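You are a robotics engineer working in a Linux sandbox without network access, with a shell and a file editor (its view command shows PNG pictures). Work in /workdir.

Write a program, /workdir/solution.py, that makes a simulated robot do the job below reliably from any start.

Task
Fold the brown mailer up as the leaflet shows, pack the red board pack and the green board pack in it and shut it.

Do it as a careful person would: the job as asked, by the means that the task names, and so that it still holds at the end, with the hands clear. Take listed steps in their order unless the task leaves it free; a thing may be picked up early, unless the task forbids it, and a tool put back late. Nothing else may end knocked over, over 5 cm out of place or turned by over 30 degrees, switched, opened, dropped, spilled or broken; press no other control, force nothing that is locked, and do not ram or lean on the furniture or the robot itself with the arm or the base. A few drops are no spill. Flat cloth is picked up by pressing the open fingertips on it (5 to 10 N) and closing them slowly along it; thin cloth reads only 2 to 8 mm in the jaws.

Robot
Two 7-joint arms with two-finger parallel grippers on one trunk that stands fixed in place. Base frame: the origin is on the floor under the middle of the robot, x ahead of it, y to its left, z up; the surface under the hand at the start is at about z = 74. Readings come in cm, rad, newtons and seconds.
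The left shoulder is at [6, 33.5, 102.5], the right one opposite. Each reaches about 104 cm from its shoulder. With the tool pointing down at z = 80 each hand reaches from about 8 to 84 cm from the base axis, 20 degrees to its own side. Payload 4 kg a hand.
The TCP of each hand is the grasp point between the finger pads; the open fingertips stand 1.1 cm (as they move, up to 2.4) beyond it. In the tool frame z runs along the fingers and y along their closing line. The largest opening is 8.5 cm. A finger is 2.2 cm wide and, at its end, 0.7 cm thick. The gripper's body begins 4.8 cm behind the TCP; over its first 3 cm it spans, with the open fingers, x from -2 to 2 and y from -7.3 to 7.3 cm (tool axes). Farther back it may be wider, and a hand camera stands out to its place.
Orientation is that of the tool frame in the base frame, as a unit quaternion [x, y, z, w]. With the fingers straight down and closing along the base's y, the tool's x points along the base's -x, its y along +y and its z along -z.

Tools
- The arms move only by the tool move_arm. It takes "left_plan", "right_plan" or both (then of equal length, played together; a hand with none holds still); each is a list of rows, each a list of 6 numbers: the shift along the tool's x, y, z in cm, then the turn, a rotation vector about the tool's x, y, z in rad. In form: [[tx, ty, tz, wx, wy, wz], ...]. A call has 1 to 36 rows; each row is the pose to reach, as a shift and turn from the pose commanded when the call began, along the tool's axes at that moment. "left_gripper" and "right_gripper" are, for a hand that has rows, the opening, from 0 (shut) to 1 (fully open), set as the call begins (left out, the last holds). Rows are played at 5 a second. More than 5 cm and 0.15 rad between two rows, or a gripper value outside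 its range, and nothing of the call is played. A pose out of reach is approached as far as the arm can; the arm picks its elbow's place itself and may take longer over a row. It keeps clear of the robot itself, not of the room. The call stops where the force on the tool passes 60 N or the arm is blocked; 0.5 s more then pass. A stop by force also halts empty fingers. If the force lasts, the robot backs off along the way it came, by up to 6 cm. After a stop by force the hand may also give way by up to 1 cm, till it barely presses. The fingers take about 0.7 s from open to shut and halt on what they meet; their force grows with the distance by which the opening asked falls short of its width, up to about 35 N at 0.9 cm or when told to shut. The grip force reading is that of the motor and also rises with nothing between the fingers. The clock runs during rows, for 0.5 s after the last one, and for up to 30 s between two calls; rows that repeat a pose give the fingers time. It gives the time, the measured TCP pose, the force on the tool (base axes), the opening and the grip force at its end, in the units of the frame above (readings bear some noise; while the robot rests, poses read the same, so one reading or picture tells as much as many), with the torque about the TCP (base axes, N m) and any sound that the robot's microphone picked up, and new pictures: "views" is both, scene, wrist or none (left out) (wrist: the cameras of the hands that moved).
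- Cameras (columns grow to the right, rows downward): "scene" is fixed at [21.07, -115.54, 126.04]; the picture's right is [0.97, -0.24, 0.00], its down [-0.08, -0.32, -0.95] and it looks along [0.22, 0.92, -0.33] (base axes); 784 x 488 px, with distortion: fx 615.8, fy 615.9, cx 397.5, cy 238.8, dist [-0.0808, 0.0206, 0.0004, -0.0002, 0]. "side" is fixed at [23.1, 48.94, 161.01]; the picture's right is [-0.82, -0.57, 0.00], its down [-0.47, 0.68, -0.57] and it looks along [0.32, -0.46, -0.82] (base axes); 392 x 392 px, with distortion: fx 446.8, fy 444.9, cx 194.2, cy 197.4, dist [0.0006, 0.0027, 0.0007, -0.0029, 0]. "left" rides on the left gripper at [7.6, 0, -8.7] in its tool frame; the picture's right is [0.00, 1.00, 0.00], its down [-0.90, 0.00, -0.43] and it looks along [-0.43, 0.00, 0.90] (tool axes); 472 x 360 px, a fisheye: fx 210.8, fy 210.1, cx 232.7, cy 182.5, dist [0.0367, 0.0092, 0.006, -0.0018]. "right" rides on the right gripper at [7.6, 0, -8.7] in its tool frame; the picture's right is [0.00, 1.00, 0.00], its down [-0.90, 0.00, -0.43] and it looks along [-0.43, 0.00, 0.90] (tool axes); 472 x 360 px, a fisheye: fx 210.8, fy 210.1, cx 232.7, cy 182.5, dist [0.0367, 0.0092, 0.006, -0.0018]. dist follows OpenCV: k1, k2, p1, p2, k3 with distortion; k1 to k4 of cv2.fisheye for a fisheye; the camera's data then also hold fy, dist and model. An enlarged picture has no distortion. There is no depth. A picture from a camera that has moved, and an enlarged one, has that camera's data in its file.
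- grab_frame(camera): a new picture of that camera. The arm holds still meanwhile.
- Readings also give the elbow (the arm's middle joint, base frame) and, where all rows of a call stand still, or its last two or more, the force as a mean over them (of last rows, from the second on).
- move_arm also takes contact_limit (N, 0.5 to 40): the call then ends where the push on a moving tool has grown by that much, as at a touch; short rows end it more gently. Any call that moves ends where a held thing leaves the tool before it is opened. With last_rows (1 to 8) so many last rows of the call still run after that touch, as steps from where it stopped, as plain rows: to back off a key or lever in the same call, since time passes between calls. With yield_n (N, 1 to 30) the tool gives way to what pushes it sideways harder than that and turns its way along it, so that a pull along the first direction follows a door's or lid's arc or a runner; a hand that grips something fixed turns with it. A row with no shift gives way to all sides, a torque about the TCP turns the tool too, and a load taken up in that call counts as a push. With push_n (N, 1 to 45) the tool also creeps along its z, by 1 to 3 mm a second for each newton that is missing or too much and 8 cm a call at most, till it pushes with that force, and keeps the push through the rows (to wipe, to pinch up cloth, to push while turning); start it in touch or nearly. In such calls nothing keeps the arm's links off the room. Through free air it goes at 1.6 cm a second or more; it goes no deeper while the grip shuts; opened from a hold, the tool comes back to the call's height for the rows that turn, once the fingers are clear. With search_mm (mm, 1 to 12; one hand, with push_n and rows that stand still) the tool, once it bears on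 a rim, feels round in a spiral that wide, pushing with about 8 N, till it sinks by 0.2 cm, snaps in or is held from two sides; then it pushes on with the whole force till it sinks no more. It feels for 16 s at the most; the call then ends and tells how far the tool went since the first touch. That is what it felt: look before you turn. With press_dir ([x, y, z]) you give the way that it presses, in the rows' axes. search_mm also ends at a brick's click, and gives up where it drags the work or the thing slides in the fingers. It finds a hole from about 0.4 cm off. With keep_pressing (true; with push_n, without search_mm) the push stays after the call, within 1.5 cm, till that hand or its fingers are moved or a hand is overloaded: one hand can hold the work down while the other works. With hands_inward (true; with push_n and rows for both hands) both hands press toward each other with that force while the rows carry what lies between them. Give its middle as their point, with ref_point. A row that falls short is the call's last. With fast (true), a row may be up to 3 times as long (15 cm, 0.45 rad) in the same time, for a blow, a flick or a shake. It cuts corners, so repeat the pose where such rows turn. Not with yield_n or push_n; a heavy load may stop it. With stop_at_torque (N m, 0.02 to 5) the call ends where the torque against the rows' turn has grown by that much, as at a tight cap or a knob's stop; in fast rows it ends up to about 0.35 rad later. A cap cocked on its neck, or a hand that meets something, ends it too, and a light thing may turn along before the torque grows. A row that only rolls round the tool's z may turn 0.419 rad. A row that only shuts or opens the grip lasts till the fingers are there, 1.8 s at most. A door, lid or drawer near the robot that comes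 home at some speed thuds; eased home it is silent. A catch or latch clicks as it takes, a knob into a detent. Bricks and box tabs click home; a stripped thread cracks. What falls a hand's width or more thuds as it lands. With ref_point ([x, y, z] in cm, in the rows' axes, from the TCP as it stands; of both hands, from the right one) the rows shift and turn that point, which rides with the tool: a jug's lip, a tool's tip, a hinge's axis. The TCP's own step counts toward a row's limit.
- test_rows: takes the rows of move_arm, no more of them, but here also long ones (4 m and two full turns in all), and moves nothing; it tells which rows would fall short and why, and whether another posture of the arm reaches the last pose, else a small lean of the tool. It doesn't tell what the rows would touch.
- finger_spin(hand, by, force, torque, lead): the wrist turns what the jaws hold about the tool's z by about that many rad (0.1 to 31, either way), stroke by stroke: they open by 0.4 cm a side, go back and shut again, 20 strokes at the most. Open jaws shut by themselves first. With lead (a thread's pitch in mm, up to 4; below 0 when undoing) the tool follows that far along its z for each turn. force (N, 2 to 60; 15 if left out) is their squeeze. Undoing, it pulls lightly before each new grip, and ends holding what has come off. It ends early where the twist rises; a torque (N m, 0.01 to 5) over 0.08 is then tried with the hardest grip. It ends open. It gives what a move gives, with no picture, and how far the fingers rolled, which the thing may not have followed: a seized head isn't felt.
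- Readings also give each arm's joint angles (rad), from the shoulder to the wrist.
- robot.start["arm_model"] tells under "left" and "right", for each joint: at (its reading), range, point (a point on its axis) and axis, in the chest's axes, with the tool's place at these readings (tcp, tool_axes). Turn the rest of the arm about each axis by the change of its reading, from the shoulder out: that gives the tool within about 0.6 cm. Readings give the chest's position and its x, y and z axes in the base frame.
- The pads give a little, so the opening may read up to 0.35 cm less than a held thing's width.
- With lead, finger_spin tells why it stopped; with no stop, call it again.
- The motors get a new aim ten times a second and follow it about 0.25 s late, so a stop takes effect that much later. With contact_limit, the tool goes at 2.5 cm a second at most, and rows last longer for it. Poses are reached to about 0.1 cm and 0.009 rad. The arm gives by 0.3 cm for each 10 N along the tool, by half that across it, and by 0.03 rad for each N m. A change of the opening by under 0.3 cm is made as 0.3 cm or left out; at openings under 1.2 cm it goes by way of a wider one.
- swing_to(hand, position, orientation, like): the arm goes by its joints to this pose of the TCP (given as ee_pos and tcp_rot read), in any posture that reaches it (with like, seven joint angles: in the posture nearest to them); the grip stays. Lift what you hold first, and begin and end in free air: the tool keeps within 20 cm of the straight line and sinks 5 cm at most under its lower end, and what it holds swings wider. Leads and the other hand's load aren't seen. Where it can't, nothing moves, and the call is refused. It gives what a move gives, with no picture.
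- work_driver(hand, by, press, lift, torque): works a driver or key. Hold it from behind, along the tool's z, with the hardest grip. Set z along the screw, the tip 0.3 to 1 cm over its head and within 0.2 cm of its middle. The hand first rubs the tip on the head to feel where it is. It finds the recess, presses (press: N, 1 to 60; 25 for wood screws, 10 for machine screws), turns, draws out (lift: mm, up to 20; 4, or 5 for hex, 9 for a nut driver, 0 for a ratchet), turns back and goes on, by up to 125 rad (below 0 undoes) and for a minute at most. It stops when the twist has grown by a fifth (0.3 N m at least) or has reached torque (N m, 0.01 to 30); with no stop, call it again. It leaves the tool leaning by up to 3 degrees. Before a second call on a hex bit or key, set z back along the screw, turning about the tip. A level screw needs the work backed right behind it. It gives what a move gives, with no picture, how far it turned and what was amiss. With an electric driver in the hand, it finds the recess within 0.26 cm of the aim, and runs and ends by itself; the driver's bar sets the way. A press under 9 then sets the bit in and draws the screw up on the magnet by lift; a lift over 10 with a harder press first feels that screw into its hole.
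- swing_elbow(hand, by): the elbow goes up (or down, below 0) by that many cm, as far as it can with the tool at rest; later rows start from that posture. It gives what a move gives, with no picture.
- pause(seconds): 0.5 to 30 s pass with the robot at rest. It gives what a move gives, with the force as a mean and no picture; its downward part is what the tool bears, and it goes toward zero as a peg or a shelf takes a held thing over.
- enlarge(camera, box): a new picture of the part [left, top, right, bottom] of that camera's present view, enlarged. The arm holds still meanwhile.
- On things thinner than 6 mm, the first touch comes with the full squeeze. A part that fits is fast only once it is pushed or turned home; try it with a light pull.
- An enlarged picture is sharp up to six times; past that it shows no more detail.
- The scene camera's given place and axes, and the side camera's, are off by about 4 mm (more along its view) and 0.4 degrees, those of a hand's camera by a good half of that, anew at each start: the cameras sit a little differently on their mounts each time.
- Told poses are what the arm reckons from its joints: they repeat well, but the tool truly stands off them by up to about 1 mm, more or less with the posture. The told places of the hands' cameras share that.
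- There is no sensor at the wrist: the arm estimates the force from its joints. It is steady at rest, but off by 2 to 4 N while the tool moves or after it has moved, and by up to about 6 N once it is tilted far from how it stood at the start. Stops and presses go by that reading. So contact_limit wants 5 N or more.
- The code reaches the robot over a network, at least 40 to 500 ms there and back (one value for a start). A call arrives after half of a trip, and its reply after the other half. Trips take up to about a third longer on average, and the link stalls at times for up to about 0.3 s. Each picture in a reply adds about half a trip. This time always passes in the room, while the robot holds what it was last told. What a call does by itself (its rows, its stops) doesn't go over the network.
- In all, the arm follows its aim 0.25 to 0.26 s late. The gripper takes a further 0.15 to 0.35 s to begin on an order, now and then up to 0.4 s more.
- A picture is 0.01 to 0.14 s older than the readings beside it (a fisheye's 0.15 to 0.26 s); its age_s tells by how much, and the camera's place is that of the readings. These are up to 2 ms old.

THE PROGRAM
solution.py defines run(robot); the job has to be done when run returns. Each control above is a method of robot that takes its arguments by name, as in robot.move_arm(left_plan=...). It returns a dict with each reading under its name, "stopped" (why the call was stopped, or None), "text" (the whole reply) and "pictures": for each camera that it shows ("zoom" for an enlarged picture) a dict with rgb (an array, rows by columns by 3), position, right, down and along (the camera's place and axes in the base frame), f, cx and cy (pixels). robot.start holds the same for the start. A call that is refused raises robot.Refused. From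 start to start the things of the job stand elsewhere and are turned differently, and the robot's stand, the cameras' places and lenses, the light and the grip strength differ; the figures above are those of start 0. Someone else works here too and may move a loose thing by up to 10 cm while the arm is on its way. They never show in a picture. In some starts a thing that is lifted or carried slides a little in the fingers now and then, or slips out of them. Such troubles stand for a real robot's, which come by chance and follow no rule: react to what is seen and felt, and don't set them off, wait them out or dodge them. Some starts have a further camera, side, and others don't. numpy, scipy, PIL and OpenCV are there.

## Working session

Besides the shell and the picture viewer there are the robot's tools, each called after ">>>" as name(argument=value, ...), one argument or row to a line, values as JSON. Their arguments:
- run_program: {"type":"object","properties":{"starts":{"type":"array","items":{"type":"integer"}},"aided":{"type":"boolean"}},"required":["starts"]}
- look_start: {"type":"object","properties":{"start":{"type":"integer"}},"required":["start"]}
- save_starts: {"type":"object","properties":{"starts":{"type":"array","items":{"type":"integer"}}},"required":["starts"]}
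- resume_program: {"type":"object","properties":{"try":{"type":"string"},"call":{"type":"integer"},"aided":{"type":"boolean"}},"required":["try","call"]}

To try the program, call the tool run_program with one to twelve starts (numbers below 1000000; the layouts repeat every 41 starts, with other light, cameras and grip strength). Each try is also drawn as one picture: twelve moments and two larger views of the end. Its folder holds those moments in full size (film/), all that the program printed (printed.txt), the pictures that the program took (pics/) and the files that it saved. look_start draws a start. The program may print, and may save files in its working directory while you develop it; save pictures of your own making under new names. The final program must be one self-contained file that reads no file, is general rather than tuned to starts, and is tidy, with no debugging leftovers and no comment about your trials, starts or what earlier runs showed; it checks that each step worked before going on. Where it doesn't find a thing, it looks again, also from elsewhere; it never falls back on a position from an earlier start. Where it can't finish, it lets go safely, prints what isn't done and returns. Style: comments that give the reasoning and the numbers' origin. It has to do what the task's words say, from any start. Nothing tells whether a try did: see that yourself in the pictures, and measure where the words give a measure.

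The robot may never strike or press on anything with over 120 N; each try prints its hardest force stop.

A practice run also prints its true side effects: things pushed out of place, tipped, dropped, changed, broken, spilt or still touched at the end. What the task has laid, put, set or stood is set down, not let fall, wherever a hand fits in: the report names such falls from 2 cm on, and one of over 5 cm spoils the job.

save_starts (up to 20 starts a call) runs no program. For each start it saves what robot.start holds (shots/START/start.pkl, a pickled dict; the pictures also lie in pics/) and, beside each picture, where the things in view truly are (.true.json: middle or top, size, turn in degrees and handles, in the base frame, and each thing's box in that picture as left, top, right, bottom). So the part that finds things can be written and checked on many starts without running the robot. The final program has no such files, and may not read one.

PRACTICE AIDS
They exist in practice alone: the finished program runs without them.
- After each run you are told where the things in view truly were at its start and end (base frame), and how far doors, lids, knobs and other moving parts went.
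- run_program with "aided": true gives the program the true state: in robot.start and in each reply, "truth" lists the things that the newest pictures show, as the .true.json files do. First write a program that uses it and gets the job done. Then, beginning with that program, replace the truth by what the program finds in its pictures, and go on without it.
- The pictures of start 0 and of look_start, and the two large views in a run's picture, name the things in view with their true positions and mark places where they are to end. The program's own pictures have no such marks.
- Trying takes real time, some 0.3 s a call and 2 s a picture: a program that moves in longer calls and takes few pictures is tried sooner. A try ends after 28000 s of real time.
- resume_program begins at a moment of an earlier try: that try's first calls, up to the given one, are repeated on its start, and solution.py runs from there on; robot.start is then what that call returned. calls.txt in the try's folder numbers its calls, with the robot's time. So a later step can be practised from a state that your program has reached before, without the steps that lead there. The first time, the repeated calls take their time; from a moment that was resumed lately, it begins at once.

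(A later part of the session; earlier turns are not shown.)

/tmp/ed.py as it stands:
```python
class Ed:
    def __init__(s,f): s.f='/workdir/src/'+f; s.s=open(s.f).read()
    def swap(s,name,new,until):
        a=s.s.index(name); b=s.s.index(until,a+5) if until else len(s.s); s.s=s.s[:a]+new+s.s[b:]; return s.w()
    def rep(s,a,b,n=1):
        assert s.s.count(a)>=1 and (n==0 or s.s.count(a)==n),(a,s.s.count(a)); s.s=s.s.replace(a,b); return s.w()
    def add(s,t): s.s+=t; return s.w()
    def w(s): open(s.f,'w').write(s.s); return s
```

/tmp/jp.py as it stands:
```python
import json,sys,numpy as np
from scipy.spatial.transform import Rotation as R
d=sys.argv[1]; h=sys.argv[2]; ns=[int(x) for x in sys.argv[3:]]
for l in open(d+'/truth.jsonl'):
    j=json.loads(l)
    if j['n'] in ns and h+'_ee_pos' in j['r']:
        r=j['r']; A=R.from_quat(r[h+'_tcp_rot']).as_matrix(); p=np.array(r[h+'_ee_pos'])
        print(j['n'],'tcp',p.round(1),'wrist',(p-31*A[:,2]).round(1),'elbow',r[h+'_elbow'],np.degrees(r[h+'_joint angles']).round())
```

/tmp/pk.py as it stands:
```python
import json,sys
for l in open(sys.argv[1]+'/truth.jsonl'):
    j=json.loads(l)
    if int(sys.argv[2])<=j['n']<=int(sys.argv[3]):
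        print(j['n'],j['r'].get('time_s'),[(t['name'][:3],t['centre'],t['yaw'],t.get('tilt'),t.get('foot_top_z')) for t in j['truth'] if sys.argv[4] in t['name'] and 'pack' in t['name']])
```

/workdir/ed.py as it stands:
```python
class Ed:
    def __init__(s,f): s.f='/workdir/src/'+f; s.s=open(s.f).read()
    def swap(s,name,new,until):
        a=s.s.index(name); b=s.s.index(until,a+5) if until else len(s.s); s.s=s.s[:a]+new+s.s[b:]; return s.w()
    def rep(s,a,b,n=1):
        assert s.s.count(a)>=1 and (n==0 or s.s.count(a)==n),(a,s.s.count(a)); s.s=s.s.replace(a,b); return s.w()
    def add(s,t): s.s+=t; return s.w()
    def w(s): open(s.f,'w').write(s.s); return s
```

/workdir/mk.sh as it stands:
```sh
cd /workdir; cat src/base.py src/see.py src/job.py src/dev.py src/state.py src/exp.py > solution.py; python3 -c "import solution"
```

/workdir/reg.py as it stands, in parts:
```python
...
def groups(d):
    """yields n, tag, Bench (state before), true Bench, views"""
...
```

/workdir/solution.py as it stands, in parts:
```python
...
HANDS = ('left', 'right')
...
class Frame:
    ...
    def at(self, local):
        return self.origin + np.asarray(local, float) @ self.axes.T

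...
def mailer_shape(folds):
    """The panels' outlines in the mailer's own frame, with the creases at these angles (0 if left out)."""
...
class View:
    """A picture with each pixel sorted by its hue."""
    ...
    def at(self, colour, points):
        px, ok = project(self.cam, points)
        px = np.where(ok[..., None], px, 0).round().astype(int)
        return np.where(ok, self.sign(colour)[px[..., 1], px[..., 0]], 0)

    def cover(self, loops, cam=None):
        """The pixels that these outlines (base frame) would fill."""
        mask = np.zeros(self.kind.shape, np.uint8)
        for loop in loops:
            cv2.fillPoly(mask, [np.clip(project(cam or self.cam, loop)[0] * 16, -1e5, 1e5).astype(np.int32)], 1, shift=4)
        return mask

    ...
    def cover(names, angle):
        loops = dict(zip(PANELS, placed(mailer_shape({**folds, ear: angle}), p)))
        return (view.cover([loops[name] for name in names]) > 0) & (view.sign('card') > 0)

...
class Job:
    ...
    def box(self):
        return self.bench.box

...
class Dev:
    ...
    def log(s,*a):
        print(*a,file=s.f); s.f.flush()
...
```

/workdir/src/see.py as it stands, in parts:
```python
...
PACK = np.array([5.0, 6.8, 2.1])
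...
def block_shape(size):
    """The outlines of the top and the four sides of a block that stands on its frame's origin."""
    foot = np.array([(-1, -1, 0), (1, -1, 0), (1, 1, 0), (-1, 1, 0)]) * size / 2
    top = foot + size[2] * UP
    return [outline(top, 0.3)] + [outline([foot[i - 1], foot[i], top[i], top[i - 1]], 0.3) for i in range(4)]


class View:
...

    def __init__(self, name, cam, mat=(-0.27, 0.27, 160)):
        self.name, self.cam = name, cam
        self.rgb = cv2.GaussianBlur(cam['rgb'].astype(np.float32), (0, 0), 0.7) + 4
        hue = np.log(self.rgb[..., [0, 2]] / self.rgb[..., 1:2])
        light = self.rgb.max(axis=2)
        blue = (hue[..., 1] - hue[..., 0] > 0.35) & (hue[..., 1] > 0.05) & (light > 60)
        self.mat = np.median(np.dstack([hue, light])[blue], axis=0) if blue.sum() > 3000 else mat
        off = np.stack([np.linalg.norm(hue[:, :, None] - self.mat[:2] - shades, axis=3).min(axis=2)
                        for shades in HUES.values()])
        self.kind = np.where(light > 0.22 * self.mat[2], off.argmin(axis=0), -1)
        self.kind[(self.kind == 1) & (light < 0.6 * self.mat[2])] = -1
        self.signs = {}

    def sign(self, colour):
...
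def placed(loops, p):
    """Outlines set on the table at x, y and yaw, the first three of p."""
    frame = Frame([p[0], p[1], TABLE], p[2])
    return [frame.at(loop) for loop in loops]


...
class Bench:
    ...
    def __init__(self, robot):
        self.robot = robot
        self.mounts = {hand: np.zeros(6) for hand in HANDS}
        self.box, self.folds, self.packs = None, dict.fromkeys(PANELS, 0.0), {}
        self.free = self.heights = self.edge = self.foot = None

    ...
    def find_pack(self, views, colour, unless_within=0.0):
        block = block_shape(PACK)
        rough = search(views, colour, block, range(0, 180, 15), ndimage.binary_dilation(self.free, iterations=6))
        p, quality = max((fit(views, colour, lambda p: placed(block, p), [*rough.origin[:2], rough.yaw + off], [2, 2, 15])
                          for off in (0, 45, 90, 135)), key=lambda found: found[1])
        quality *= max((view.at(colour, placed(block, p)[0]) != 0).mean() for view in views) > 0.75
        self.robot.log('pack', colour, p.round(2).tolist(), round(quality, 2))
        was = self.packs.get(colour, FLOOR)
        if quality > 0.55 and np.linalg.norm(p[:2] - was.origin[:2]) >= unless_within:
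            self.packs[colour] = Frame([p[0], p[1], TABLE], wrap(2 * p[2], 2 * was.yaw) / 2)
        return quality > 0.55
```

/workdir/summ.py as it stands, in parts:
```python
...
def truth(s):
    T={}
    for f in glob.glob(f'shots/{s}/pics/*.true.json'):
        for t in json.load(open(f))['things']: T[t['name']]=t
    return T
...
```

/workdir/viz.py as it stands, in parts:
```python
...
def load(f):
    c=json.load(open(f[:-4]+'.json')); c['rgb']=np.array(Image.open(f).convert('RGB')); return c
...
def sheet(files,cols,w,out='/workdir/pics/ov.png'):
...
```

```bash
cd /workdir && ./lg 47_0 x turning look | tail -42 | cut -c1-220; grep -E '^(pack|calib)' runs/047_start16/log.txt | head -20
```

```text
64 L:[49.5,11.4,77.2]o1.21 lo7 lt8 li36 
65 L:[49.6,11.4,78.5] lo13 li34 
66 L:[49.5,11.1,78.5]f[-1,-3,-1]o0.2 [47.9,-4.1] y-96 lo10 lt11 li47 
67 L:[49.6,11.4,78.5]f[0,1,1] R:[49.9,-46.1,96.3]f[-2,-2,-1] [47.9,-3.9] y-96 
68 L:[62.6,9.4,78.5] [47.7,5.5] y-166 
69 L:[62.6,9.3,78.6]o3.47 [46.3,5.0] y-165 lo2 lt2 li27 
70 L:[63.6,9.6,81.3] li25 
71 LOOK L:[59.9,25.7,98.5] R:[50.0,-20.4,98.3] 
72 L:[52.7,11.8,99.3]f[0,0,-2]o8.46 R:[52.6,-6.5,99.2]o8.5 
pack red [41.59, 30.21, 233.35] 0.91
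pack green [41.14, -32.76, 174.72] 0.86
SEEN 74 q0.98 [-0.02, -0.09] -0.2
75 L:[50.0,26.0,96.4] R:[50.0,-26.0,96.5] 
76 TURNING L:[50.0,40.0,96.4] R:[50.0,-40.0,96.3]f[-1,1,0] 
PLAN 38.0 1 left 0 90 0 26 27 -2 10
PLAN 38.0 1 left 180 90 0 26 27 10 10
HOLD 2.6 [-17.7   0.    2.8] [  7. -24. -75.]
80 R:[49.9,5.9,78.4]o0.0 
81 R:[49.9,5.8,76.8]f[-3,-2,4] 
82 R:f[-7,-6,18] 
confirm [-0.14, 0.1, 0.25] 0.71
84 L:[26.2,-0.4,80.5]o0.0 
85 L:[26.6,-0.4,77.1] 
86 L:[26.5,-0.4,76.2] 
87 L:[27.4,-0.2,76.2]f[-6,-3,0] 
88 L:[27.5,-0.1,76.2] R:[50.0,5.9,76.8] [46.4,5.1] y-165 lo0 
89 L:[27.8,-0.0,77.8] R:f[-4,-4,17] rt10 ri11 
90 L:[29.6,0.4,79.3]f[-1,-1,1] [46.5,5.1] y-165 rt13 ri47 
91 L:[26.6,-0.3,78.9] rt1 ri20 
92 L:[26.2,-0.5,81.0]o4.02 
93 L:[28.1,-0.0,77.3]f[2,-1,0] 
94 L:[30.4,0.6,77.3] ri22 
95 L:[31.1,0.8,77.3]o1.21 ro6 rt8 ri36 
96 L:[31.2,0.8,78.6] ro13 ri33 
97 L:[31.6,1.0,78.6]f[8,0,0]o0.2 ro9 rt11 ri48 
98 L:[31.2,0.8,78.6]f[1,-1,0] R:[50.0,-46.0,96.4]f[-1,-1,0] [46.0,4.9] y-165 
99 L:[48.3,16.1,78.4] [50.0,0.7] y96 ro6 ri52 
100 L:o3.47 [50.1,-0.9] y96 ro1 rt1 ri27 
101 L:[48.1,17.2,81.2] 
102 LOOK L:[48.2,20.5,92.2] R:[50.0,-33.5,97.5] 
103 L:[48.2,23.2,98.4] R:[50.0,-22.7,98.4] 
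104 L:[48.2,23.2,104.0] R:[50.0,-22.8,98.4] 
calibrate [56.68, 0.81, 35.83, -0.07, -0.12, -0.12, 0.09, 0.05, -0.08, 0.02, -0.08, -0.19, 0.11, -0.17, -0.06] 0.970917225950783
pack red [51.31, 27.45, 68.28] 0.89
pack green [77.64, -19.55, 116.69] 0.94
pack red [32.5, 9.5, 30.0] 0.0
pack red [54.5, -41.5, 30.0] 0.0
pack green [77.66, -19.66, 118.24] 0.97
pack red [51.18, 27.42, 69.12] 0.9
pack red [32.5, 9.5, 30.0] 0.0
pack red [54.5, -41.5, 30.0] 0.0
pack green [77.71, -19.66, 118.5] 0.98
pack red [73.05, -40.89, 226.34] 0.08
pack red [51.21, 27.49, 68.63] 0.98
pack red [32.5, 9.5, 30.0] 0.0
pack red [55.0, -41.5, 30.0] 0.0
pack green [77.69, -19.61, 116.86] 0.99
pack red [71.82, -40.2, 101.02] 0.02
pack red [51.21, 27.44, 248.47] 0.94
pack red [32.5, 9.5, 30.0] 0.0
pack red [54.0, -41.5, 30.0] 0.0
pack green [77.67, -19.68, 119.13] 0.97
```

```bash
cd /workdir && ls runs/047_start16/pics | grep png | head -24 | tr '\n' ' '; cat viz.py | head -30; cat reg.py; python3 /tmp/pk.py runs/047_start18 28 38 green;  python3 /tmp/pk.py runs/047_start4 14 19 red; python3 /tmp/jp.py runs/047_start0 left 68 70 71 72 75 76 84 92 96 99 101 102 103 104
```

```text
000_left.png 000_right.png 000_scene.png 000_side.png 006_left.png 007_right.png 010_left.png 011_right.png 015_left.png 016_right.png 021_left.png 022_zoom.png 030_left.png 031_right.png 034_left.png 035_right.png 039_left.png 040_zoom.png 047_left.png 048_right.png 050_left.png 052_right.png 054_left.png 055_right.png import json,glob,sys,numpy as np,cv2
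from PIL import Image
sys.path.insert(0,'/workdir/src')
from base import *
def load(f):
    c=json.load(open(f[:-4]+'.json')); c['rgb']=np.array(Image.open(f).convert('RGB')); return c
def rect(cam,c,yaw,ur,vr,res,z):
    u=np.arange(ur[0],ur[1],res); v=np.arange(vr[1],vr[0],-res)
    U,V=np.meshgrid(u,v); a=np.radians(yaw)
    P=np.stack([c[0]+U*np.cos(a)-V*np.sin(a),c[1]+U*np.sin(a)+V*np.cos(a),U*0+z],-1)
    px,ok=project(cam,P)
    im=cv2.remap(cam['rgb'],px[...,0].astype('f'),px[...,1].astype('f'),cv2.INTER_CUBIC); im[~ok]=0
    return im
def sheet(files,cols,w,out='/workdir/pics/ov.png'):
    ims=[Image.open(f).convert('RGB') if isinstance(f,str) else Image.fromarray(f) for f in files]
    h=max(int(w*i.size[1]/i.size[0]) for i in ims)
    W=Image.new('RGB',(w*cols,h*((len(ims)+cols-1)//cols)))
    from PIL import ImageDraw
    for i,im in enumerate(ims):
        im=im.resize((w,int(w*im.size[1]/im.size[0])),Image.LANCZOS)
        if isinstance(files[i],str): ImageDraw.Draw(im).text((3,3),files[i].split('/')[-1][:-4],fill=(255,255,0))
        W.paste(im,((i%cols)*w,(i//cols)*h))
    W.save(out)
import sys,time,pickle,glob,json,os; sys.path.insert(0,'/workdir')
from solution import *
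from viz import load,sheet
def groups(d):
    """yields n, tag, Bench (state before), true Bench, views"""
    L={}; T={}
    for l in open(d+'/truth.jsonl'):
        r=json.loads(l); T.update({t['name']:t for t in r['truth']}); L[r['n']]=(r,dict(T))
    ns=[int(l.split()[0]) for l in open(d+'/calls.txt') if 'grab_frame' in l]
    pics=[f for f in sorted(glob.glob(d+'/pics/*.png')) if f[:-4].endswith(HANDS) and '/000_' not in f]
    ns=ns[len(ns)-len(pics):]
    states=sorted(glob.glob(d+'/state*.pkl')); G=[]
    if not states: return
    for n,f in zip(ns,pics):
        if G and G[-1][-1][0]==n-1: G[-1].append((n,f))
        else: G.append([(n,f)])
    for g in G:
        n=g[0][0]; sf=([s for s in states if int(s[-7:-4])<n] or states[:1])[-1]; st=pickle.load(open(sf,'rb'))
        class R: last=L[n-1][0]; truth=L[g[-1][0]][1]; log=staticmethod(lambda *a:R.out.append(a)); out=[]
        B=Bench(R); B.__dict__.update(st); B.box=Frame(*st['box']); B.packs={c:Frame(*p) for c,p in st['packs'].items()}
        Tr=Bench(R)
        try: set_truth(Tr)
        except Exception: Tr=None
        hs=[f.split('_')[-1][:-4] for _,f in g]
        yield n,L[n][0]['tag'],B,Tr,[View(h,remounted(load(f),B.mounts[h])) for h,(_,f) in zip(hs,g)]
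def packs(d):
    out=[]
    for n,tag,B,Tr,V in groups(d):
        if Tr is None: continue
        B.box=Tr.box; B.folds=Tr.folds
        for c in Tr.packs:
            top=Tr.packs[c].at(block_shape(PACK)[0])
            vis=max(((project(v.cam,top)[1])&(v.at('mat',top)!=9)&(project(v.cam,top)[0][:,1]<215)).mean() for v in V)
            if len(V)==1 and tag[:4] not in('park','pack'): continue
            f=B.find_pack(V,c); q=B.robot.out[-1][-1]; e=np.linalg.norm(B.packs[c].origin-Tr.packs[c].origin); a=abs(wrap(2*(B.packs[c].yaw-Tr.packs[c].yaw))/2)
            out.append((d[5:],n,c,len(V),round(vis,2),bool(f),q,round(e,1),round(a)))
    return out
if __name__=='__main__':
    from multiprocessing import Pool
    cv2.setNumThreads(1)
    R=sum(Pool(os.cpu_count()).map(packs,sys.argv[1:]),[])
    print(len(R),'seen',sum(r[4]>0.95 for r in R),'mean q',np.mean([r[6] for r in R if r[4]>0.95]).round(3),'mean e',np.mean([r[7] for r in R if r[4]>0.95 and r[5]]).round(3))
    for r in R:
        if r[4]>0.95 and not r[5] or r[5] and (r[7]>0.8 or r[8]>8): print(*r)
28 None [('gre', [53.4, -22.8, 75.0], 98.0, 0, [74.0, 76.1])]
29 None [('gre', [53.4, -22.8, 75.0], 98.0, 0, [74.0, 76.1])]
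30 69.7 [('gre', [53.4, -22.8, 75.0], 98.0, 0, [74.0, 76.1])]
31 72.7 [('gre', [58.9, -23.3, 75.0], 93.0, 0, [74.0, 76.1])]
32 None [('gre', [58.9, -23.3, 75.0], 93.0, 0, [74.0, 76.1])]
33 None [('gre', [58.9, -23.3, 75.0], 93.0, 0, [74.0, 76.1])]
34 75.6 [('gre', [58.9, -23.3, 75.0], 93.0, 0, [74.0, 76.1])]
35 77.2 [('gre', [58.9, -23.3, 75.0], 93.0, 0, [74.0, 76.1])]
36 78.8 [('gre', [58.9, -23.3, 75.0], 93.0, 0, [74.0, 76.1])]
37 80.9 [('gre', [58.9, -23.3, 75.0], 93.0, 0, [74.0, 76.1])]
38 83.2 [('gre', [58.9, -23.3, 75.0], 93.0, 0, [74.0, 76.1])]
14 40.7 [('red', [50.2, 26.5, 75.0], 130.0, 0, [74.0, 76.1])]
15 42.9 [('red', [48.8, 25.1, 75.1], 131.0, 0, [74.0, 76.1])]
16 None [('red', [47.9, 24.2, 75.1], 131.0, 0, [74.0, 76.1])]
17 44.6 [('red', [45.5, 21.6, 75.0], 131.0, 0, [74.0, 76.1])]
18 None [('red', [45.5, 21.6, 75.0], 131.0, 0, [74.0, 76.1])]
19 None [('red', [45.5, 21.6, 75.0], 131.0, 0, [74.0, 76.1])]
68 tcp [62.6  9.4 78.5] wrist [ 73.8  12.2 107.3] elbow [46.4, 26.59, 112.59] [ 10.  77. -36.  29.  21.  96.  49.]
70 tcp [63.6  9.6 81.3] wrist [ 74.8  12.4 110.1] elbow [46.21, 25.5, 112.21] [ 12.  77. -35.  21.  21. 103.  51.]
71 tcp [59.9 25.7 98.5] wrist [ 59.9  25.8 129.5] elbow [30.39, 33.88, 136.8] [ -1.  36. -16.  69.   9.  76. -44.]
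72 tcp [52.7 11.8 99.3] wrist [ 57.1  18.4 129.3] elbow [29.41, 30.8, 137.4] [  7.  34. -16.  72.  -6.  78. -74.]
75 tcp [50.  26.  96.4] wrist [ 49.9  26.  127.4] elbow [22.92, 34.3, 141.0] [ -3.  24. -16.  93.   7.  64. -46.]
76 tcp [50.  40.  96.4] wrist [ 50.   39.9 127.4] elbow [21.69, 39.21, 140.99] [-20.  24. -15.  93.   7.  64. -27.]
84 tcp [26.2 -0.4 80.5] wrist [ 26.3  -0.4 111.5] elbow [22.6, 16.8, 137.59] [ 46.  34. -18. 115.  18.  34. -91.]
92 tcp [26.2 -0.5 81. ] wrist [ 11.3  -4.5 107.9] elbow [15.39, 9.19, 135.8] [ 70.  38. -17. 119.  59.  48. -58.]
96 tcp [31.2  0.8 78.6] wrist [ 20.   -2.1 107.4] elbow [21.1, 11.71, 135.49] [ 56.  39. -17. 119.  60.  38. -48.]
99 tcp [48.3 16.1 78.4] wrist [ 47.1  27.7 107.1] elbow [33.6, 36.29, 134.11] [ -6.  42. -19. 112. 157. -24.   7.]
101 tcp [48.1 17.2 81.2] wrist [ 46.9  28.9 109.9] elbow [31.11, 35.9, 136.19] [ -5.  37. -16. 112. 154. -29.   9.]
102 tcp [48.2 20.5 92.2] wrist [ 47.7  25.8 122.7] elbow [21.89, 25.1, 140.68] [  28.   25.   26.  103.  155.  -55. -106.]
103 tcp [48.2 23.2 98.4] wrist [ 48.3  23.1 129.3] elbow [22.09, 5.8, 130.28] [  61.   48.   93.   95.  133.  -89. -175.]
104 tcp [ 48.2  23.2 104. ] wrist [ 48.2  23.2 135. ] elbow [22.29, 5.98, 130.39] [  61.   48.  101.   88.  133.  -99. -176.]
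```

```bash
cd /workdir && cat > /tmp/kv.py <<'E'
import sys; sys.path.insert(0,'/workdir')
from solution import *
from viz import load,sheet
pal=np.array([[40,70,160],[200,200,200],[190,140,80],[255,0,0],[0,255,0],[0,0,0]],np.uint8)
ims=[]
for f in sys.argv[1:]:
    v=View('left',load(f)); print(np.round(v.mat,2)); ims+=[f,pal[v.kind]]
sheet(ims[::2]+ims[1::2],len(ims)//2,472)
E
python3 /tmp/kv.py runs/047_start16/pics/0{21_left,30_left,06_left}.png
```

```text
[ -0.27   0.27 160.  ]
[ -0.27   0.27 160.  ]
[ -0.27   0.27 160.  ]
```

View /workdir/pics/ov.png

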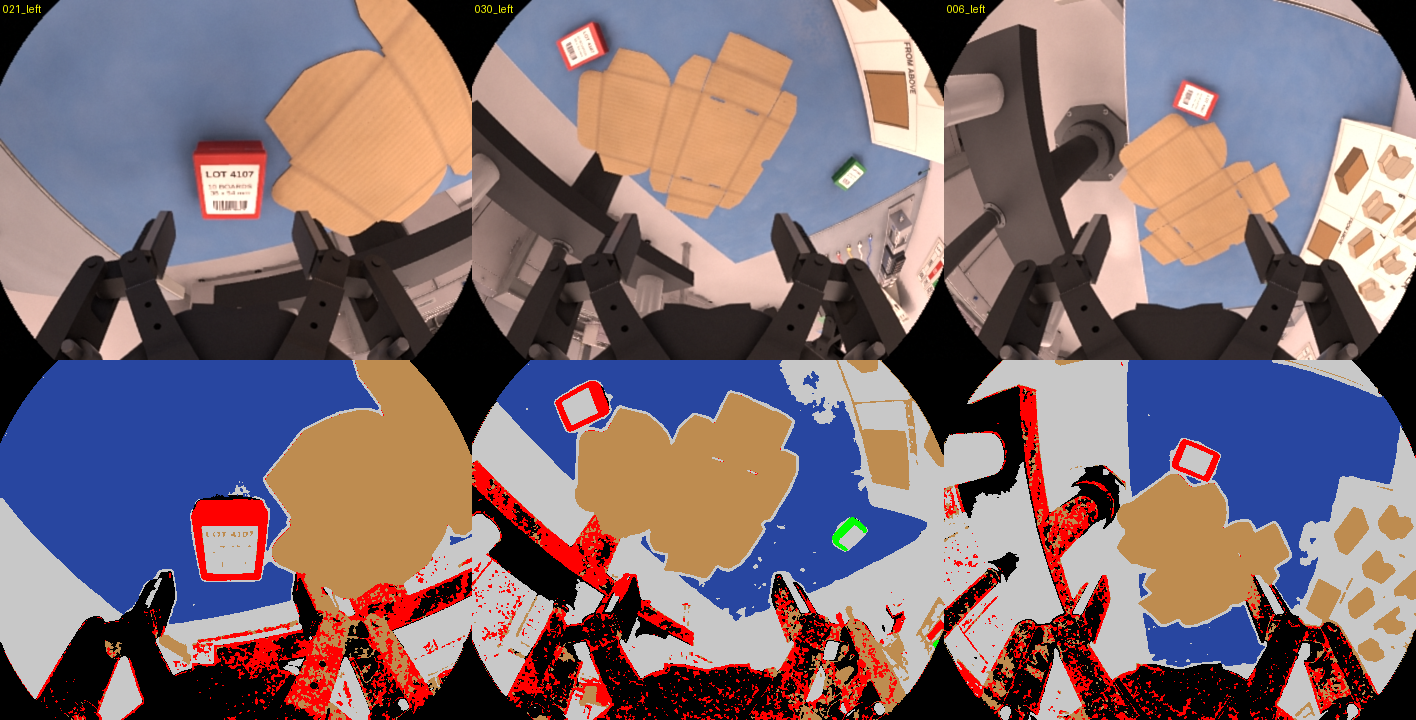

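>>> save_starts(
  starts=[41,42,43,44,45,46,47,48,49,50,51,52,53,54,55,56,57,58,59,60],
)

```text
shots/41: start.pkl, pics/000_scene.true.json, pics/000_right.true.json, pics/000_left.true.json, pics/000_side.true.json
shots/42: start.pkl, pics/000_scene.true.json, pics/000_right.true.json, pics/000_left.true.json, pics/000_side.true.json
shots/43: start.pkl, pics/000_scene.true.json, pics/000_right.true.json, pics/000_left.true.json, pics/000_side.true.json
shots/44: start.pkl, pics/000_scene.true.json, pics/000_right.true.json, pics/000_left.true.json, pics/000_side.true.json
shots/45: start.pkl, pics/000_scene.true.json, pics/000_right.true.json, pics/000_left.true.json, pics/000_side.true.json
shots/46: start.pkl, pics/000_scene.true.json, pics/000_right.true.json, pics/000_left.true.json, pics/000_side.true.json
shots/47: start.pkl, pics/000_scene.true.json, pics/000_right.true.json, pics/000_left.true.json, pics/000_side.true.json
shots/48: start.pkl, pics/000_scene.true.json, pics/000_right.true.json, pics/000_left.true.json, pics/000_side.true.json
shots/49: start.pkl, pics/000_scene.true.json, pics/000_right.true.json, pics/000_left.true.json, pics/000_side.true.json
shots/50: start.pkl, pics/000_scene.true.json, pics/000_right.true.json, pics/000_left.true.json, pics/000_side.true.json
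shots/51: start.pkl, pics/000_scene.true.json, pics/000_right.true.json, pics/000_left.true.json, pics/000_side.true.json
shots/52: start.pkl, pics/000_scene.true.json, pics/000_right.true.json, pics/000_left.true.json, pics/000_side.true.json
shots/53: start.pkl, pics/000_scene.true.json, pics/000_right.true.json, pics/000_left.true.json, pics/000_side.true.json
shots/54: start.pkl, pics/000_scene.true.json, pics/000_right.true.json, pics/000_left.true.json, pics/000_side.true.json
shots/55: start.pkl, pics/000_scene.true.json, pics/000_right.true.json, pics/000_left.true.json, pics/000_side.true.json
shots/56: start.pkl, pics/000_scene.true.json, pics/000_right.true.json, pics/000_left.true.json, pics/000_side.true.json
shots/57: start.pkl, pics/000_scene.true.json, pics/000_right.true.json, pics/000_left.true.json, pics/000_side.true.json
shots/58: start.pkl, pics/000_scene.true.json, pics/000_right.true.json, pics/000_left.true.json, pics/000_side.true.json
shots/59: start.pkl, pics/000_scene.true.json, pics/000_right.true.json, pics/000_left.true.json, pics/000_side.true.json
shots/60: start.pkl, pics/000_scene.true.json, pics/000_right.true.json, pics/000_left.true.json, pics/000_side.true.json
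```

>>> save_starts(
  starts=[82,83,84,85,86,87,88,89,90,91,92,93,94,95,96,97,98,99,100,101],
)

```text
shots/82: start.pkl, pics/000_scene.true.json, pics/000_right.true.json, pics/000_left.true.json, pics/000_side.true.json
shots/83: start.pkl, pics/000_scene.true.json, pics/000_right.true.json, pics/000_left.true.json, pics/000_side.true.json
shots/84: start.pkl, pics/000_scene.true.json, pics/000_right.true.json, pics/000_left.true.json, pics/000_side.true.json
shots/85: start.pkl, pics/000_scene.true.json, pics/000_right.true.json, pics/000_left.true.json, pics/000_side.true.json
shots/86: start.pkl, pics/000_scene.true.json, pics/000_right.true.json, pics/000_left.true.json, pics/000_side.true.json
shots/87: start.pkl, pics/000_scene.true.json, pics/000_right.true.json, pics/000_left.true.json, pics/000_side.true.json
shots/88: start.pkl, pics/000_scene.true.json, pics/000_right.true.json, pics/000_left.true.json, pics/000_side.true.json
shots/89: start.pkl, pics/000_scene.true.json, pics/000_right.true.json, pics/000_left.true.json, pics/000_side.true.json
shots/90: start.pkl, pics/000_scene.true.json, pics/000_right.true.json, pics/000_left.true.json, pics/000_side.true.json
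shots/91: start.pkl, pics/000_scene.true.json, pics/000_right.true.json, pics/000_left.true.json, pics/000_side.true.json
shots/92: start.pkl, pics/000_scene.true.json, pics/000_right.true.json, pics/000_left.true.json, pics/000_side.true.json
shots/93: start.pkl, pics/000_scene.true.json, pics/000_right.true.json, pics/000_left.true.json, pics/000_side.true.json
shots/94: start.pkl, pics/000_scene.true.json, pics/000_right.true.json, pics/000_left.true.json, pics/000_side.true.json
shots/95: start.pkl, pics/000_scene.true.json, pics/000_right.true.json, pics/000_left.true.json, pics/000_side.true.json
shots/96: start.pkl, pics/000_scene.true.json, pics/000_right.true.json, pics/000_left.true.json, pics/000_side.true.json
shots/97: start.pkl, pics/000_scene.true.json, pics/000_right.true.json, pics/000_left.true.json, pics/000_side.true.json
shots/98: start.pkl, pics/000_scene.true.json, pics/000_right.true.json, pics/000_left.true.json, pics/000_side.true.json
shots/99: start.pkl, pics/000_scene.true.json, pics/000_right.true.json, pics/000_left.true.json, pics/000_side.true.json
shots/100: start.pkl, pics/000_scene.true.json, pics/000_right.true.json, pics/000_left.true.json, pics/000_side.true.json
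shots/101: start.pkl, pics/000_scene.true.json, pics/000_right.true.json, pics/000_left.true.json, pics/000_side.true.json
```

>>> save_starts(
  starts=[123,124,125,126,127,128,129,130,131,132,133,134,135,136,137,138,139,140,141,142],
)

```text
shots/123: start.pkl, pics/000_scene.true.json, pics/000_right.true.json, pics/000_left.true.json, pics/000_side.true.json
shots/124: start.pkl, pics/000_scene.true.json, pics/000_right.true.json, pics/000_left.true.json, pics/000_side.true.json
shots/125: start.pkl, pics/000_scene.true.json, pics/000_right.true.json, pics/000_left.true.json, pics/000_side.true.json
shots/126: start.pkl, pics/000_scene.true.json, pics/000_right.true.json, pics/000_left.true.json, pics/000_side.true.json
shots/127: start.pkl, pics/000_scene.true.json, pics/000_right.true.json, pics/000_left.true.json, pics/000_side.true.json
shots/128: start.pkl, pics/000_scene.true.json, pics/000_right.true.json, pics/000_left.true.json, pics/000_side.true.json
shots/129: start.pkl, pics/000_scene.true.json, pics/000_right.true.json, pics/000_left.true.json, pics/000_side.true.json
shots/130: start.pkl, pics/000_scene.true.json, pics/000_right.true.json, pics/000_left.true.json, pics/000_side.true.json
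shots/131: start.pkl, pics/000_scene.true.json, pics/000_right.true.json, pics/000_left.true.json, pics/000_side.true.json
shots/132: start.pkl, pics/000_scene.true.json, pics/000_right.true.json, pics/000_left.true.json, pics/000_side.true.json
shots/133: start.pkl, pics/000_scene.true.json, pics/000_right.true.json, pics/000_left.true.json, pics/000_side.true.json
shots/134: start.pkl, pics/000_scene.true.json, pics/000_right.true.json, pics/000_left.true.json, pics/000_side.true.json
shots/135: start.pkl, pics/000_scene.true.json, pics/000_right.true.json, pics/000_left.true.json, pics/000_side.true.json
shots/136: start.pkl, pics/000_scene.true.json, pics/000_right.true.json, pics/000_left.true.json, pics/000_side.true.json
shots/137: start.pkl, pics/000_scene.true.json, pics/000_right.true.json, pics/000_left.true.json, pics/000_side.true.json
shots/138: start.pkl, pics/000_scene.true.json, pics/000_right.true.json, pics/000_left.true.json, pics/000_side.true.json
shots/139: start.pkl, pics/000_scene.true.json, pics/000_right.true.json, pics/000_left.true.json, pics/000_side.true.json
shots/140: start.pkl, pics/000_scene.true.json, pics/000_right.true.json, pics/000_left.true.json, pics/000_side.true.json
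shots/141: start.pkl, pics/000_scene.true.json, pics/000_right.true.json, pics/000_left.true.json, pics/000_side.true.json
shots/142: start.pkl, pics/000_scene.true.json, pics/000_right.true.json, pics/000_left.true.json, pics/000_side.true.json
```

```bash
cd /workdir && cat summ.py | head -20; cat > /tmp/col.py <<'E'
import sys,pickle,glob; sys.path.insert(0,'/workdir')
from solution import *
from summ import truth
from viz import sheet
rows=[]
for s in sorted(int(d.split('/')[-1]) for d in glob.glob('/workdir/shots/*')):
    st=pickle.load(open(f'/workdir/shots/{s}/start.pkl','rb')); T=truth(s); t=T['brown mailer']; box=Frame([*t['centre'][:2],74],t['yaw'])
    for h in HANDS:
        v=View(h,st['pictures'][h]); hue=np.log(v.rgb[...,[0,2]]/v.rgb[...,1:2]); light=v.rgb.max(2); A=np.dstack([hue,light])
        card=cv2.erode(v.cover([box.at(l) for l in mailer_shape({})]),np.ones((7,7)))>0; card[205:]=0
        b=hue[...,1]-hue[...,0]; lit=light>60; top=np.percentile(b[lit],95); m=lit&(b>top-0.2)
        g=np.median(A[315:345,190:280].reshape(-1,3),axis=0)
        rows.append([s,h=='left',*np.median(A[m],axis=0),m.sum(),*(np.median(A[card],axis=0) if card.sum()>200 else [np.nan]*3),*g,*t['centre'][:2],t['yaw']])
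R=np.array(rows,float); np.save('/tmp/col.npy',R)
np.set_printoptions(precision=2,suppress=True,linewidth=200)
def st(n,a): print(n,np.nanpercentile(a,[0,3,25,50,75,97,100]))
for n,a in (('matR',R[:,2]),('matB',R[:,3]),('matL',R[:,4]),('n',R[:,5]),('card-mat R',R[:,6]-R[:,2]),('card-mat B',R[:,7]-R[:,3]),('card/mat',R[:,8]/R[:,4]),('cardL',R[:,8]),('grip-mat R',R[:,9]-R[:,2]),('grip-mat B',R[:,10]-R[:,3]),('grip/mat',R[:,11]/R[:,4])): st(n,a)
print(R[R[:,0]%41==16][:,[0,12,13,14]])
pick=[]
for a in (R[:,2],R[:,3],R[:,4],R[:,6]-R[:,2],R[:,7]-R[:,3],R[:,11]/R[:,4]): pick+=[np.nanargmin(a),np.nanargmax(a)]
print([(int(R[i,0]),int(R[i,1])) for i in pick])
sheet([f'/workdir/shots/{int(R[i,0])}/pics/000_{"left" if R[i,1] else "right"}.png' for i in pick],4,350)
E
python3 /tmp/col.py
```

```text
import json,glob,sys,pickle,numpy as np,os
def truth(s):
    T={}
    for f in glob.glob(f'shots/{s}/pics/*.true.json'):
        for t in json.load(open(f))['things']: T[t['name']]=t
    return T
if __name__=='__main__':
  names=set()
  for s in sorted(map(int,os.listdir('shots'))):
    T=truth(s); names|=set(T)
    m=T['brown mailer']; d=pickle.load(open(f'shots/{s}/start.pkl','rb'))
    print(s,m['centre'],m['size'],m['yaw'],'|',[(k[:5],T[k]['centre'][:2],T[k]['size'],T[k]['yaw']) for k in T if 'mailer' not in k],list(d['pictures'])[3:])
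  print(sorted(names))
matR [-0.35 -0.32 -0.28 -0.26 -0.23 -0.17 -0.1 ]
matB [0.18 0.21 0.24 0.26 0.29 0.34 0.35]
matL [110.27 134.33 147.12 159.42 175.94 199.42 231.07]
n [11484.   13659.58 35254.75 40587.   46741.75 53508.44 56665.  ]
card-mat R [0.42 0.43 0.43 0.44 0.44 0.45 0.46]
card-mat B [-0.56 -0.56 -0.55 -0.54 -0.53 -0.51 -0.49]
card/mat [0.89 0.92 1.   1.06 1.11 1.21 1.31]
cardL [110.34 140.32 155.78 170.8  184.95 211.58 237.41]
grip-mat R [0.27 0.28 0.29 0.29 0.3  0.31 0.32]
grip-mat B [-0.29 -0.28 -0.27 -0.26 -0.25 -0.22 -0.2 ]
grip/mat [0.15 0.17 0.19 0.2  0.21 0.24 0.26]
[[ 16.   56.7   0.8  36. ]
 [ 16.   56.7   0.8  36. ]
 [ 57.   56.7   0.8  36. ]
 [ 57.   56.7   0.8  36. ]
 [ 98.   56.7   0.8  36. ]
 [ 98.   56.7   0.8  36. ]
 [139.   56.7   0.8  36. ]
 [139.   56.7   0.8  36. ]]
[(19, 0), (16, 1), (7, 0), (123, 0), (5, 0), (130, 0), (86, 0), (5, 0), (134, 1), (130, 0), (5, 0), (16, 1)]
```

View /workdir/pics/ov.png

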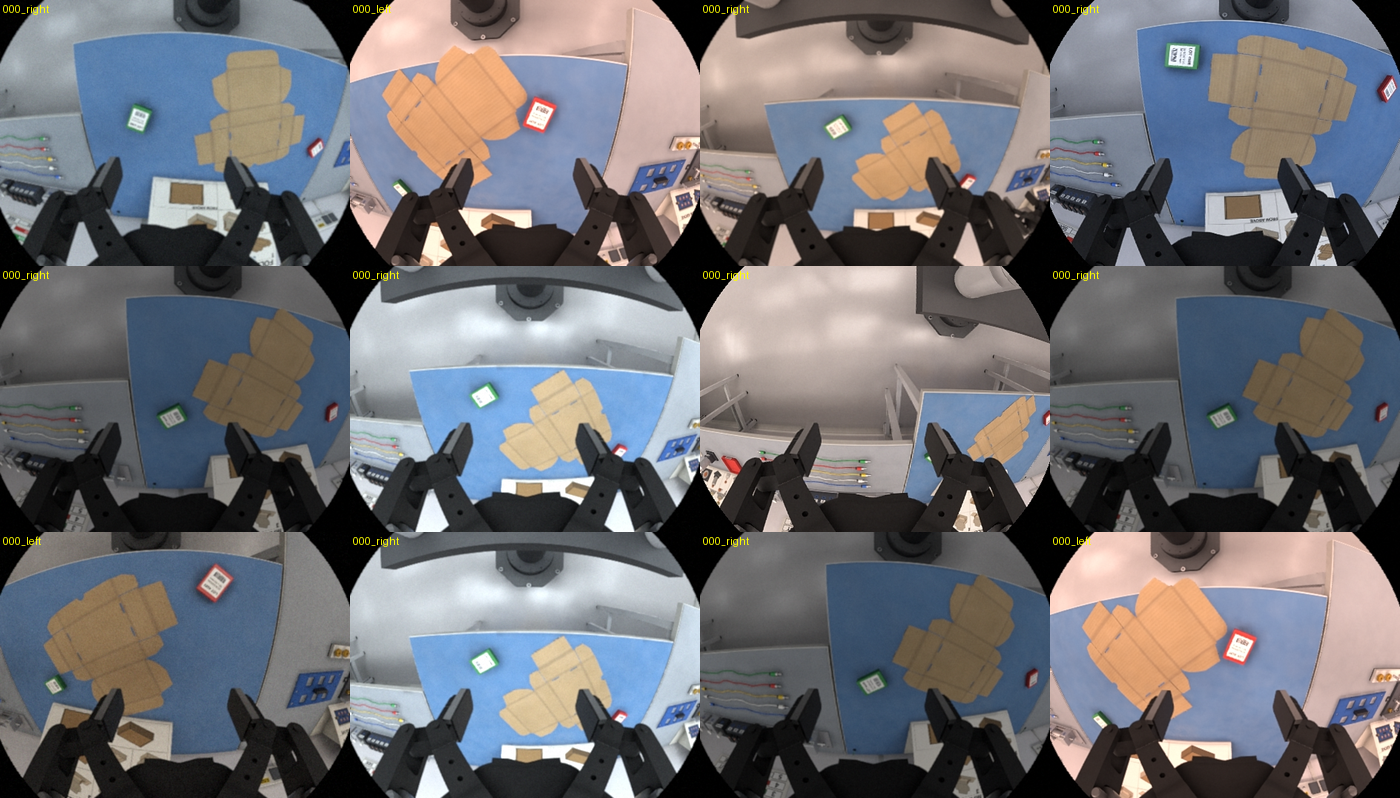

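```bash
cd /workdir && cat > /tmp/e6.py <<'E'
from ed import Ed
s=Ed('see.py')
s.rep("def __init__(self, name, cam, mat=(-0.27, 0.27, 160)):","def __init__(self, name, cam):")
s.swap("        blue = (hue","""        blue = np.where(light > 60, hue[..., 1] - hue[..., 0], -9)
        self.mat = np.median(np.dstack([hue, light])[blue > np.percentile(blue, 97) - 0.22], axis=0)
""","        off = np.stack")
E
PYTHONPATH=. python3 /tmp/e6.py; ./mk.sh; python3 /tmp/kv.py runs/047_start16/pics/0{21_left,30_left,06_left}.png; time python3 reg.py runs/047_* runs/046_start{1,7,8} 2>&1 | tail -30
```

```text
[-1.0000e-01  2.1000e-01  1.6111e+02]
[-1.0000e-01  2.0000e-01  1.7353e+02]
[-1.0000e-01  2.0000e-01  1.8593e+02]
398 seen 160 mean q 0.819 mean e 0.495
047_start11 385 red 2 1.0 False 0.0 0.3 0
047_start11 385 green 2 1.0 False 0.0 0.5 0
047_start16 4 green 2 1.0 True 0.59 43.6 12
047_start16 23 green 2 1.0 False 0.46 0.3 0
047_start16 26 green 2 1.0 False 0.34 0.3 0
047_start16 57 green 2 1.0 False 0.41 0.3 0
047_start16 74 green 2 1.0 False 0.32 0.3 0
047_start16 88 green 2 1.0 False 0.1 0.3 0
047_start18 313 green 2 1.0 False 0.0 22.2 5
047_start18 333 red 2 1.0 False 0.0 0.3 1
047_start18 333 green 2 1.0 False 0.0 0.3 0
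047_start3 322 red 2 1.0 False 0.0 0.5 0
047_start3 322 green 2 1.0 False 0.0 0.2 1
047_start4 16 red 1 0.48 True 0.91 1.6 0
047_start4 333 red 2 1.0 False 0.0 0.2 0
047_start4 333 green 2 1.0 False 0.0 0.6 1
046_start1 295 green 2 1.0 False 0.0 37.3 32
046_start1 318 red 2 1.0 False 0.0 0.4 2
046_start1 318 green 2 1.0 False 0.0 0.3 0
046_start7 16 red 1 0.24 True 0.9 4.6 5
046_start7 366 red 2 1.0 False 0.0 0.4 1
046_start7 366 green 2 1.0 False 0.0 0.3 0
046_start8 333 red 2 1.0 True 0.58 1.4 88
046_start8 365 red 1 0.8 True 0.62 0.9 1
046_start8 395 red 2 1.0 False 0.0 0.6 1
046_start8 395 green 2 1.0 False 0.0 0.5 1
real	0m42.939s
user	1m11.771s
sys	0m4.306s
```

View /workdir/pics/ov.png

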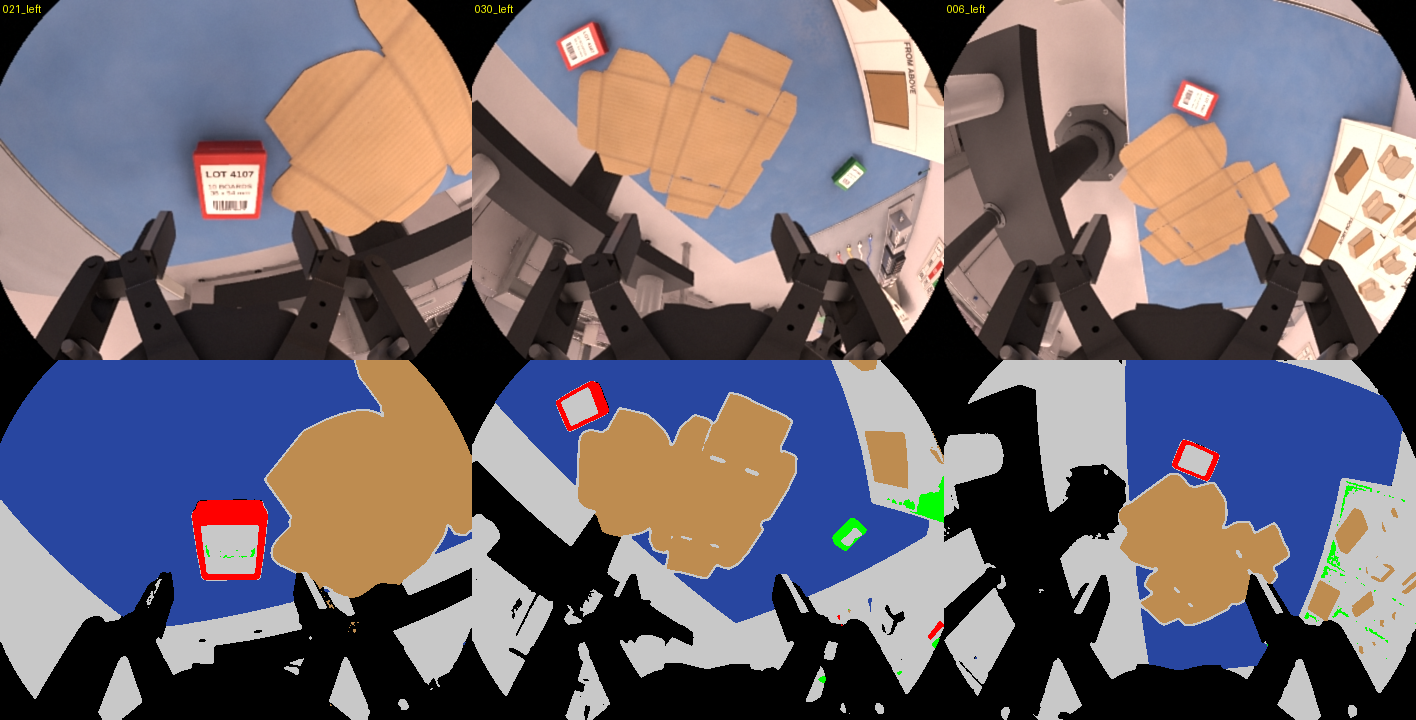

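```bash
cd /workdir && cat > /tmp/e7.py <<'E'
from ed import Ed
s=Ed('see.py')
s.rep("        self.signs = {}\n","        self.kind[self.rgb.min(axis=2) > 205] = 1\n        self.signs = {}\n")
E
PYTHONPATH=. python3 /tmp/e7.py; ./mk.sh; python3 reg.py runs/047_start16; ./lg 47_18 | grep -A14 '^310' | cut -c1-150; cat > /tmp/gv.py <<'E'
import sys; sys.path.insert(0,'/workdir')
from reg import *
pal=np.array([[40,70,160],[200,200,200],[190,140,80],[255,0,0],[0,255,0],[0,0,0]],np.uint8)
a=[];b=[]
for spec in sys.argv[1:]:
    d,n0=spec.split(':')
    for n,tag,B,Tr,V in groups('runs/'+d):
        if n==int(n0):
            for v in V: a.append(v.cam['rgb']); b.append(pal[v.kind])
sheet(a+b,len(a),400)
E
python3 /tmp/gv.py 047_start18:313 046_start1:295
```

```text
42 seen 27 mean q 0.981 mean e 0.17
```

View /workdir/pics/ov.png

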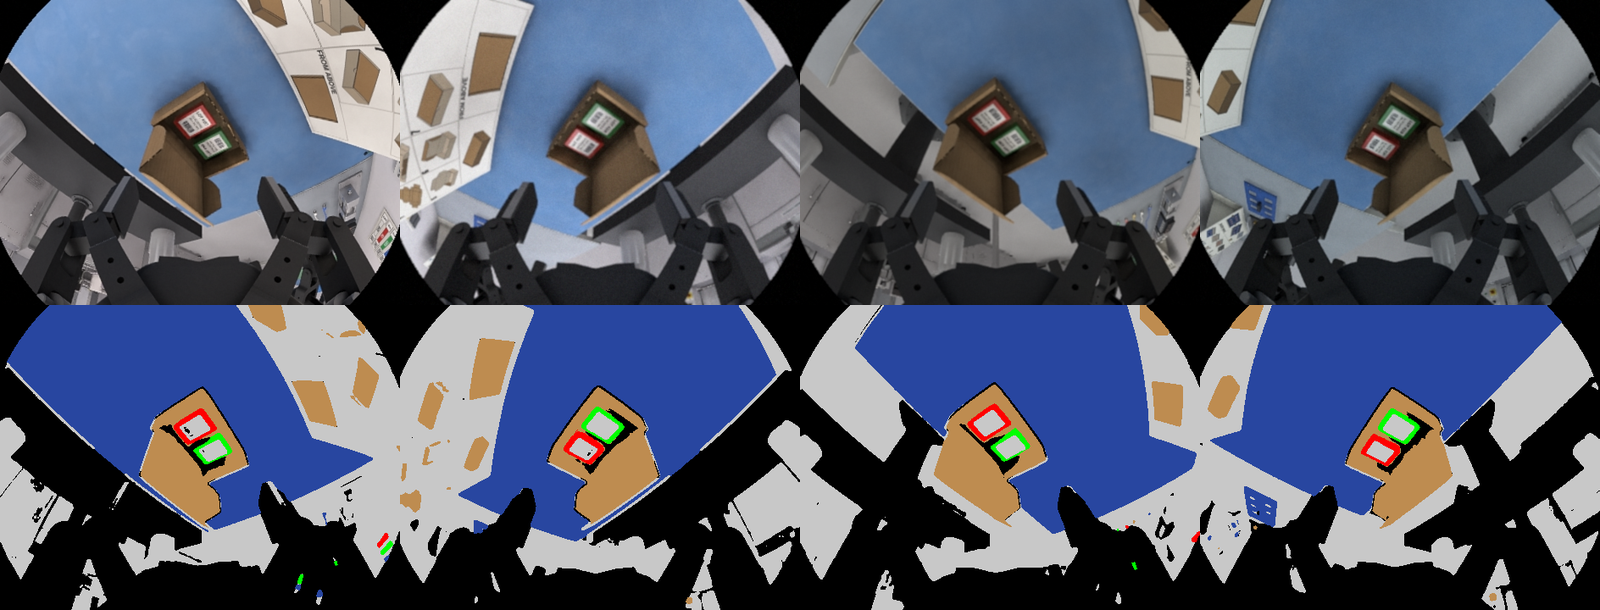

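```bash
cd /workdir && cat > /tmp/e8.py <<'E'
from ed import Ed
s=Ed('see.py')
s.rep("view.at(colour, placed(block, p)[0]) != 0).mean() for view in views) > 0.75","view.at(colour, placed(block_shape(PACK * [0.8, 0.8, 1]), p)[0]) != 0).mean() for view in views) > 0.8")
E
PYTHONPATH=. python3 /tmp/e8.py; ./mk.sh; python3 reg.py runs/047_* runs/046_start{1,7,8} runs/045_* | grep -v 'False 0.0 0\.'; cat /tmp/conf.py
```

```text
540 seen 210 mean q 0.853 mean e 0.184
047_start4 16 red 1 0.48 True 0.91 1.6 0
046_start7 16 red 1 0.24 True 0.9 4.6 5
046_start8 333 red 2 1.0 True 0.58 1.4 88
046_start8 365 red 1 0.8 True 0.62 0.9 1
045_start2 16 green 1 0.57 True 0.96 4.9 4
045_start2 30 red 1 0.0 True 0.75 0.8 66
import sys; sys.path.insert(0,'/workdir')
from reg import *
rng=np.random.default_rng(0); out={0:[],2:[],4:[],8:[]}
def agree(B,v):
    c=v.cover([B.box.at(l) for l in mailer_shape(B.folds)]); c=cv2.erode(c,np.ones((5,5)))>0
    return (v.sign('mat')[c]>0).sum()/max((v.kind[c]>=0).sum(),1)
for d in sys.argv[1:]:
    for n,tag,B,Tr,V in groups(d):
        if len(V)!=1 or tag[:4] in('park','pack') or np.linalg.norm((B.box.origin-Tr.box.origin))>1: continue
        box=B.box
        for r in out:
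            for k in range(1 if r==0 else 3):
                B.box=Frame(box.origin+np.append(r*heading(rng.uniform(0,360)),0),box.yaw)
                B.box_has_moved(V[0]); _,p,q=B.robot.out[-1]; out[r].append((np.hypot(*p[:2]),q,agree(B,V[0])))
for r,o in out.items():
    o=np.array(o); print(r,len(o),'shift',np.percentile(o[:,0],[0,10,50,90,100]).round(2),'q',np.percentile(o[:,1],[0,10,50,90,100]).round(2),'mat',np.percentile(o[:,2],[0,10,50,90,100]).round(3),'flag',((o[:,0]>1.6)|(o[:,1]<0.4)).mean().round(2))
```

```bash
cd /workdir && python3 /tmp/conf.py runs/047_start{18,3,4,11}; cat > /tmp/cv.py <<'E'
import sys; sys.path.insert(0,'/workdir')
from reg import *
ims=[]
for n,tag,B,Tr,V in groups(sys.argv[1]):
    if len(V)!=1 or tag[:4] in('park','pack'): continue
    v=V[0]; im=v.cam['rgb'].copy(); c=v.cover([B.box.at(l) for l in mailer_shape(B.folds)]); im[cv2.morphologyEx(c,cv2.MORPH_GRADIENT,np.ones((2,2)))>0]=(255,255,0); cv2.putText(im,tag,(5,20),0,0.7,(255,255,0)); ims.append(im)
sheet(ims[:12],4,350)
E
python3 /tmp/cv.py runs/047_start11
```

```text
0 42 shift [0.03 0.1  0.21 0.5  1.36] q [0.39 0.56 0.78 0.96 0.99] mat [0.    0.    0.002 0.014 0.267] flag 0.02
2 126 shift [0.   0.43 1.87 2.23 3.31] q [0.   0.16 0.66 0.96 1.  ] mat [0.    0.007 0.072 0.299 0.42 ] flag 0.94
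4 126 shift [0.   0.13 1.36 3.94 4.69] q [0.   0.   0.22 0.84 0.98] mat [0.    0.008 0.115 0.459 0.565] flag 0.98
8 126 shift [0.   0.   0.73 3.21 7.76] q [0.   0.   0.05 0.29 0.51] mat [0.    0.012 0.263 0.656 0.815] flag 1.0
```

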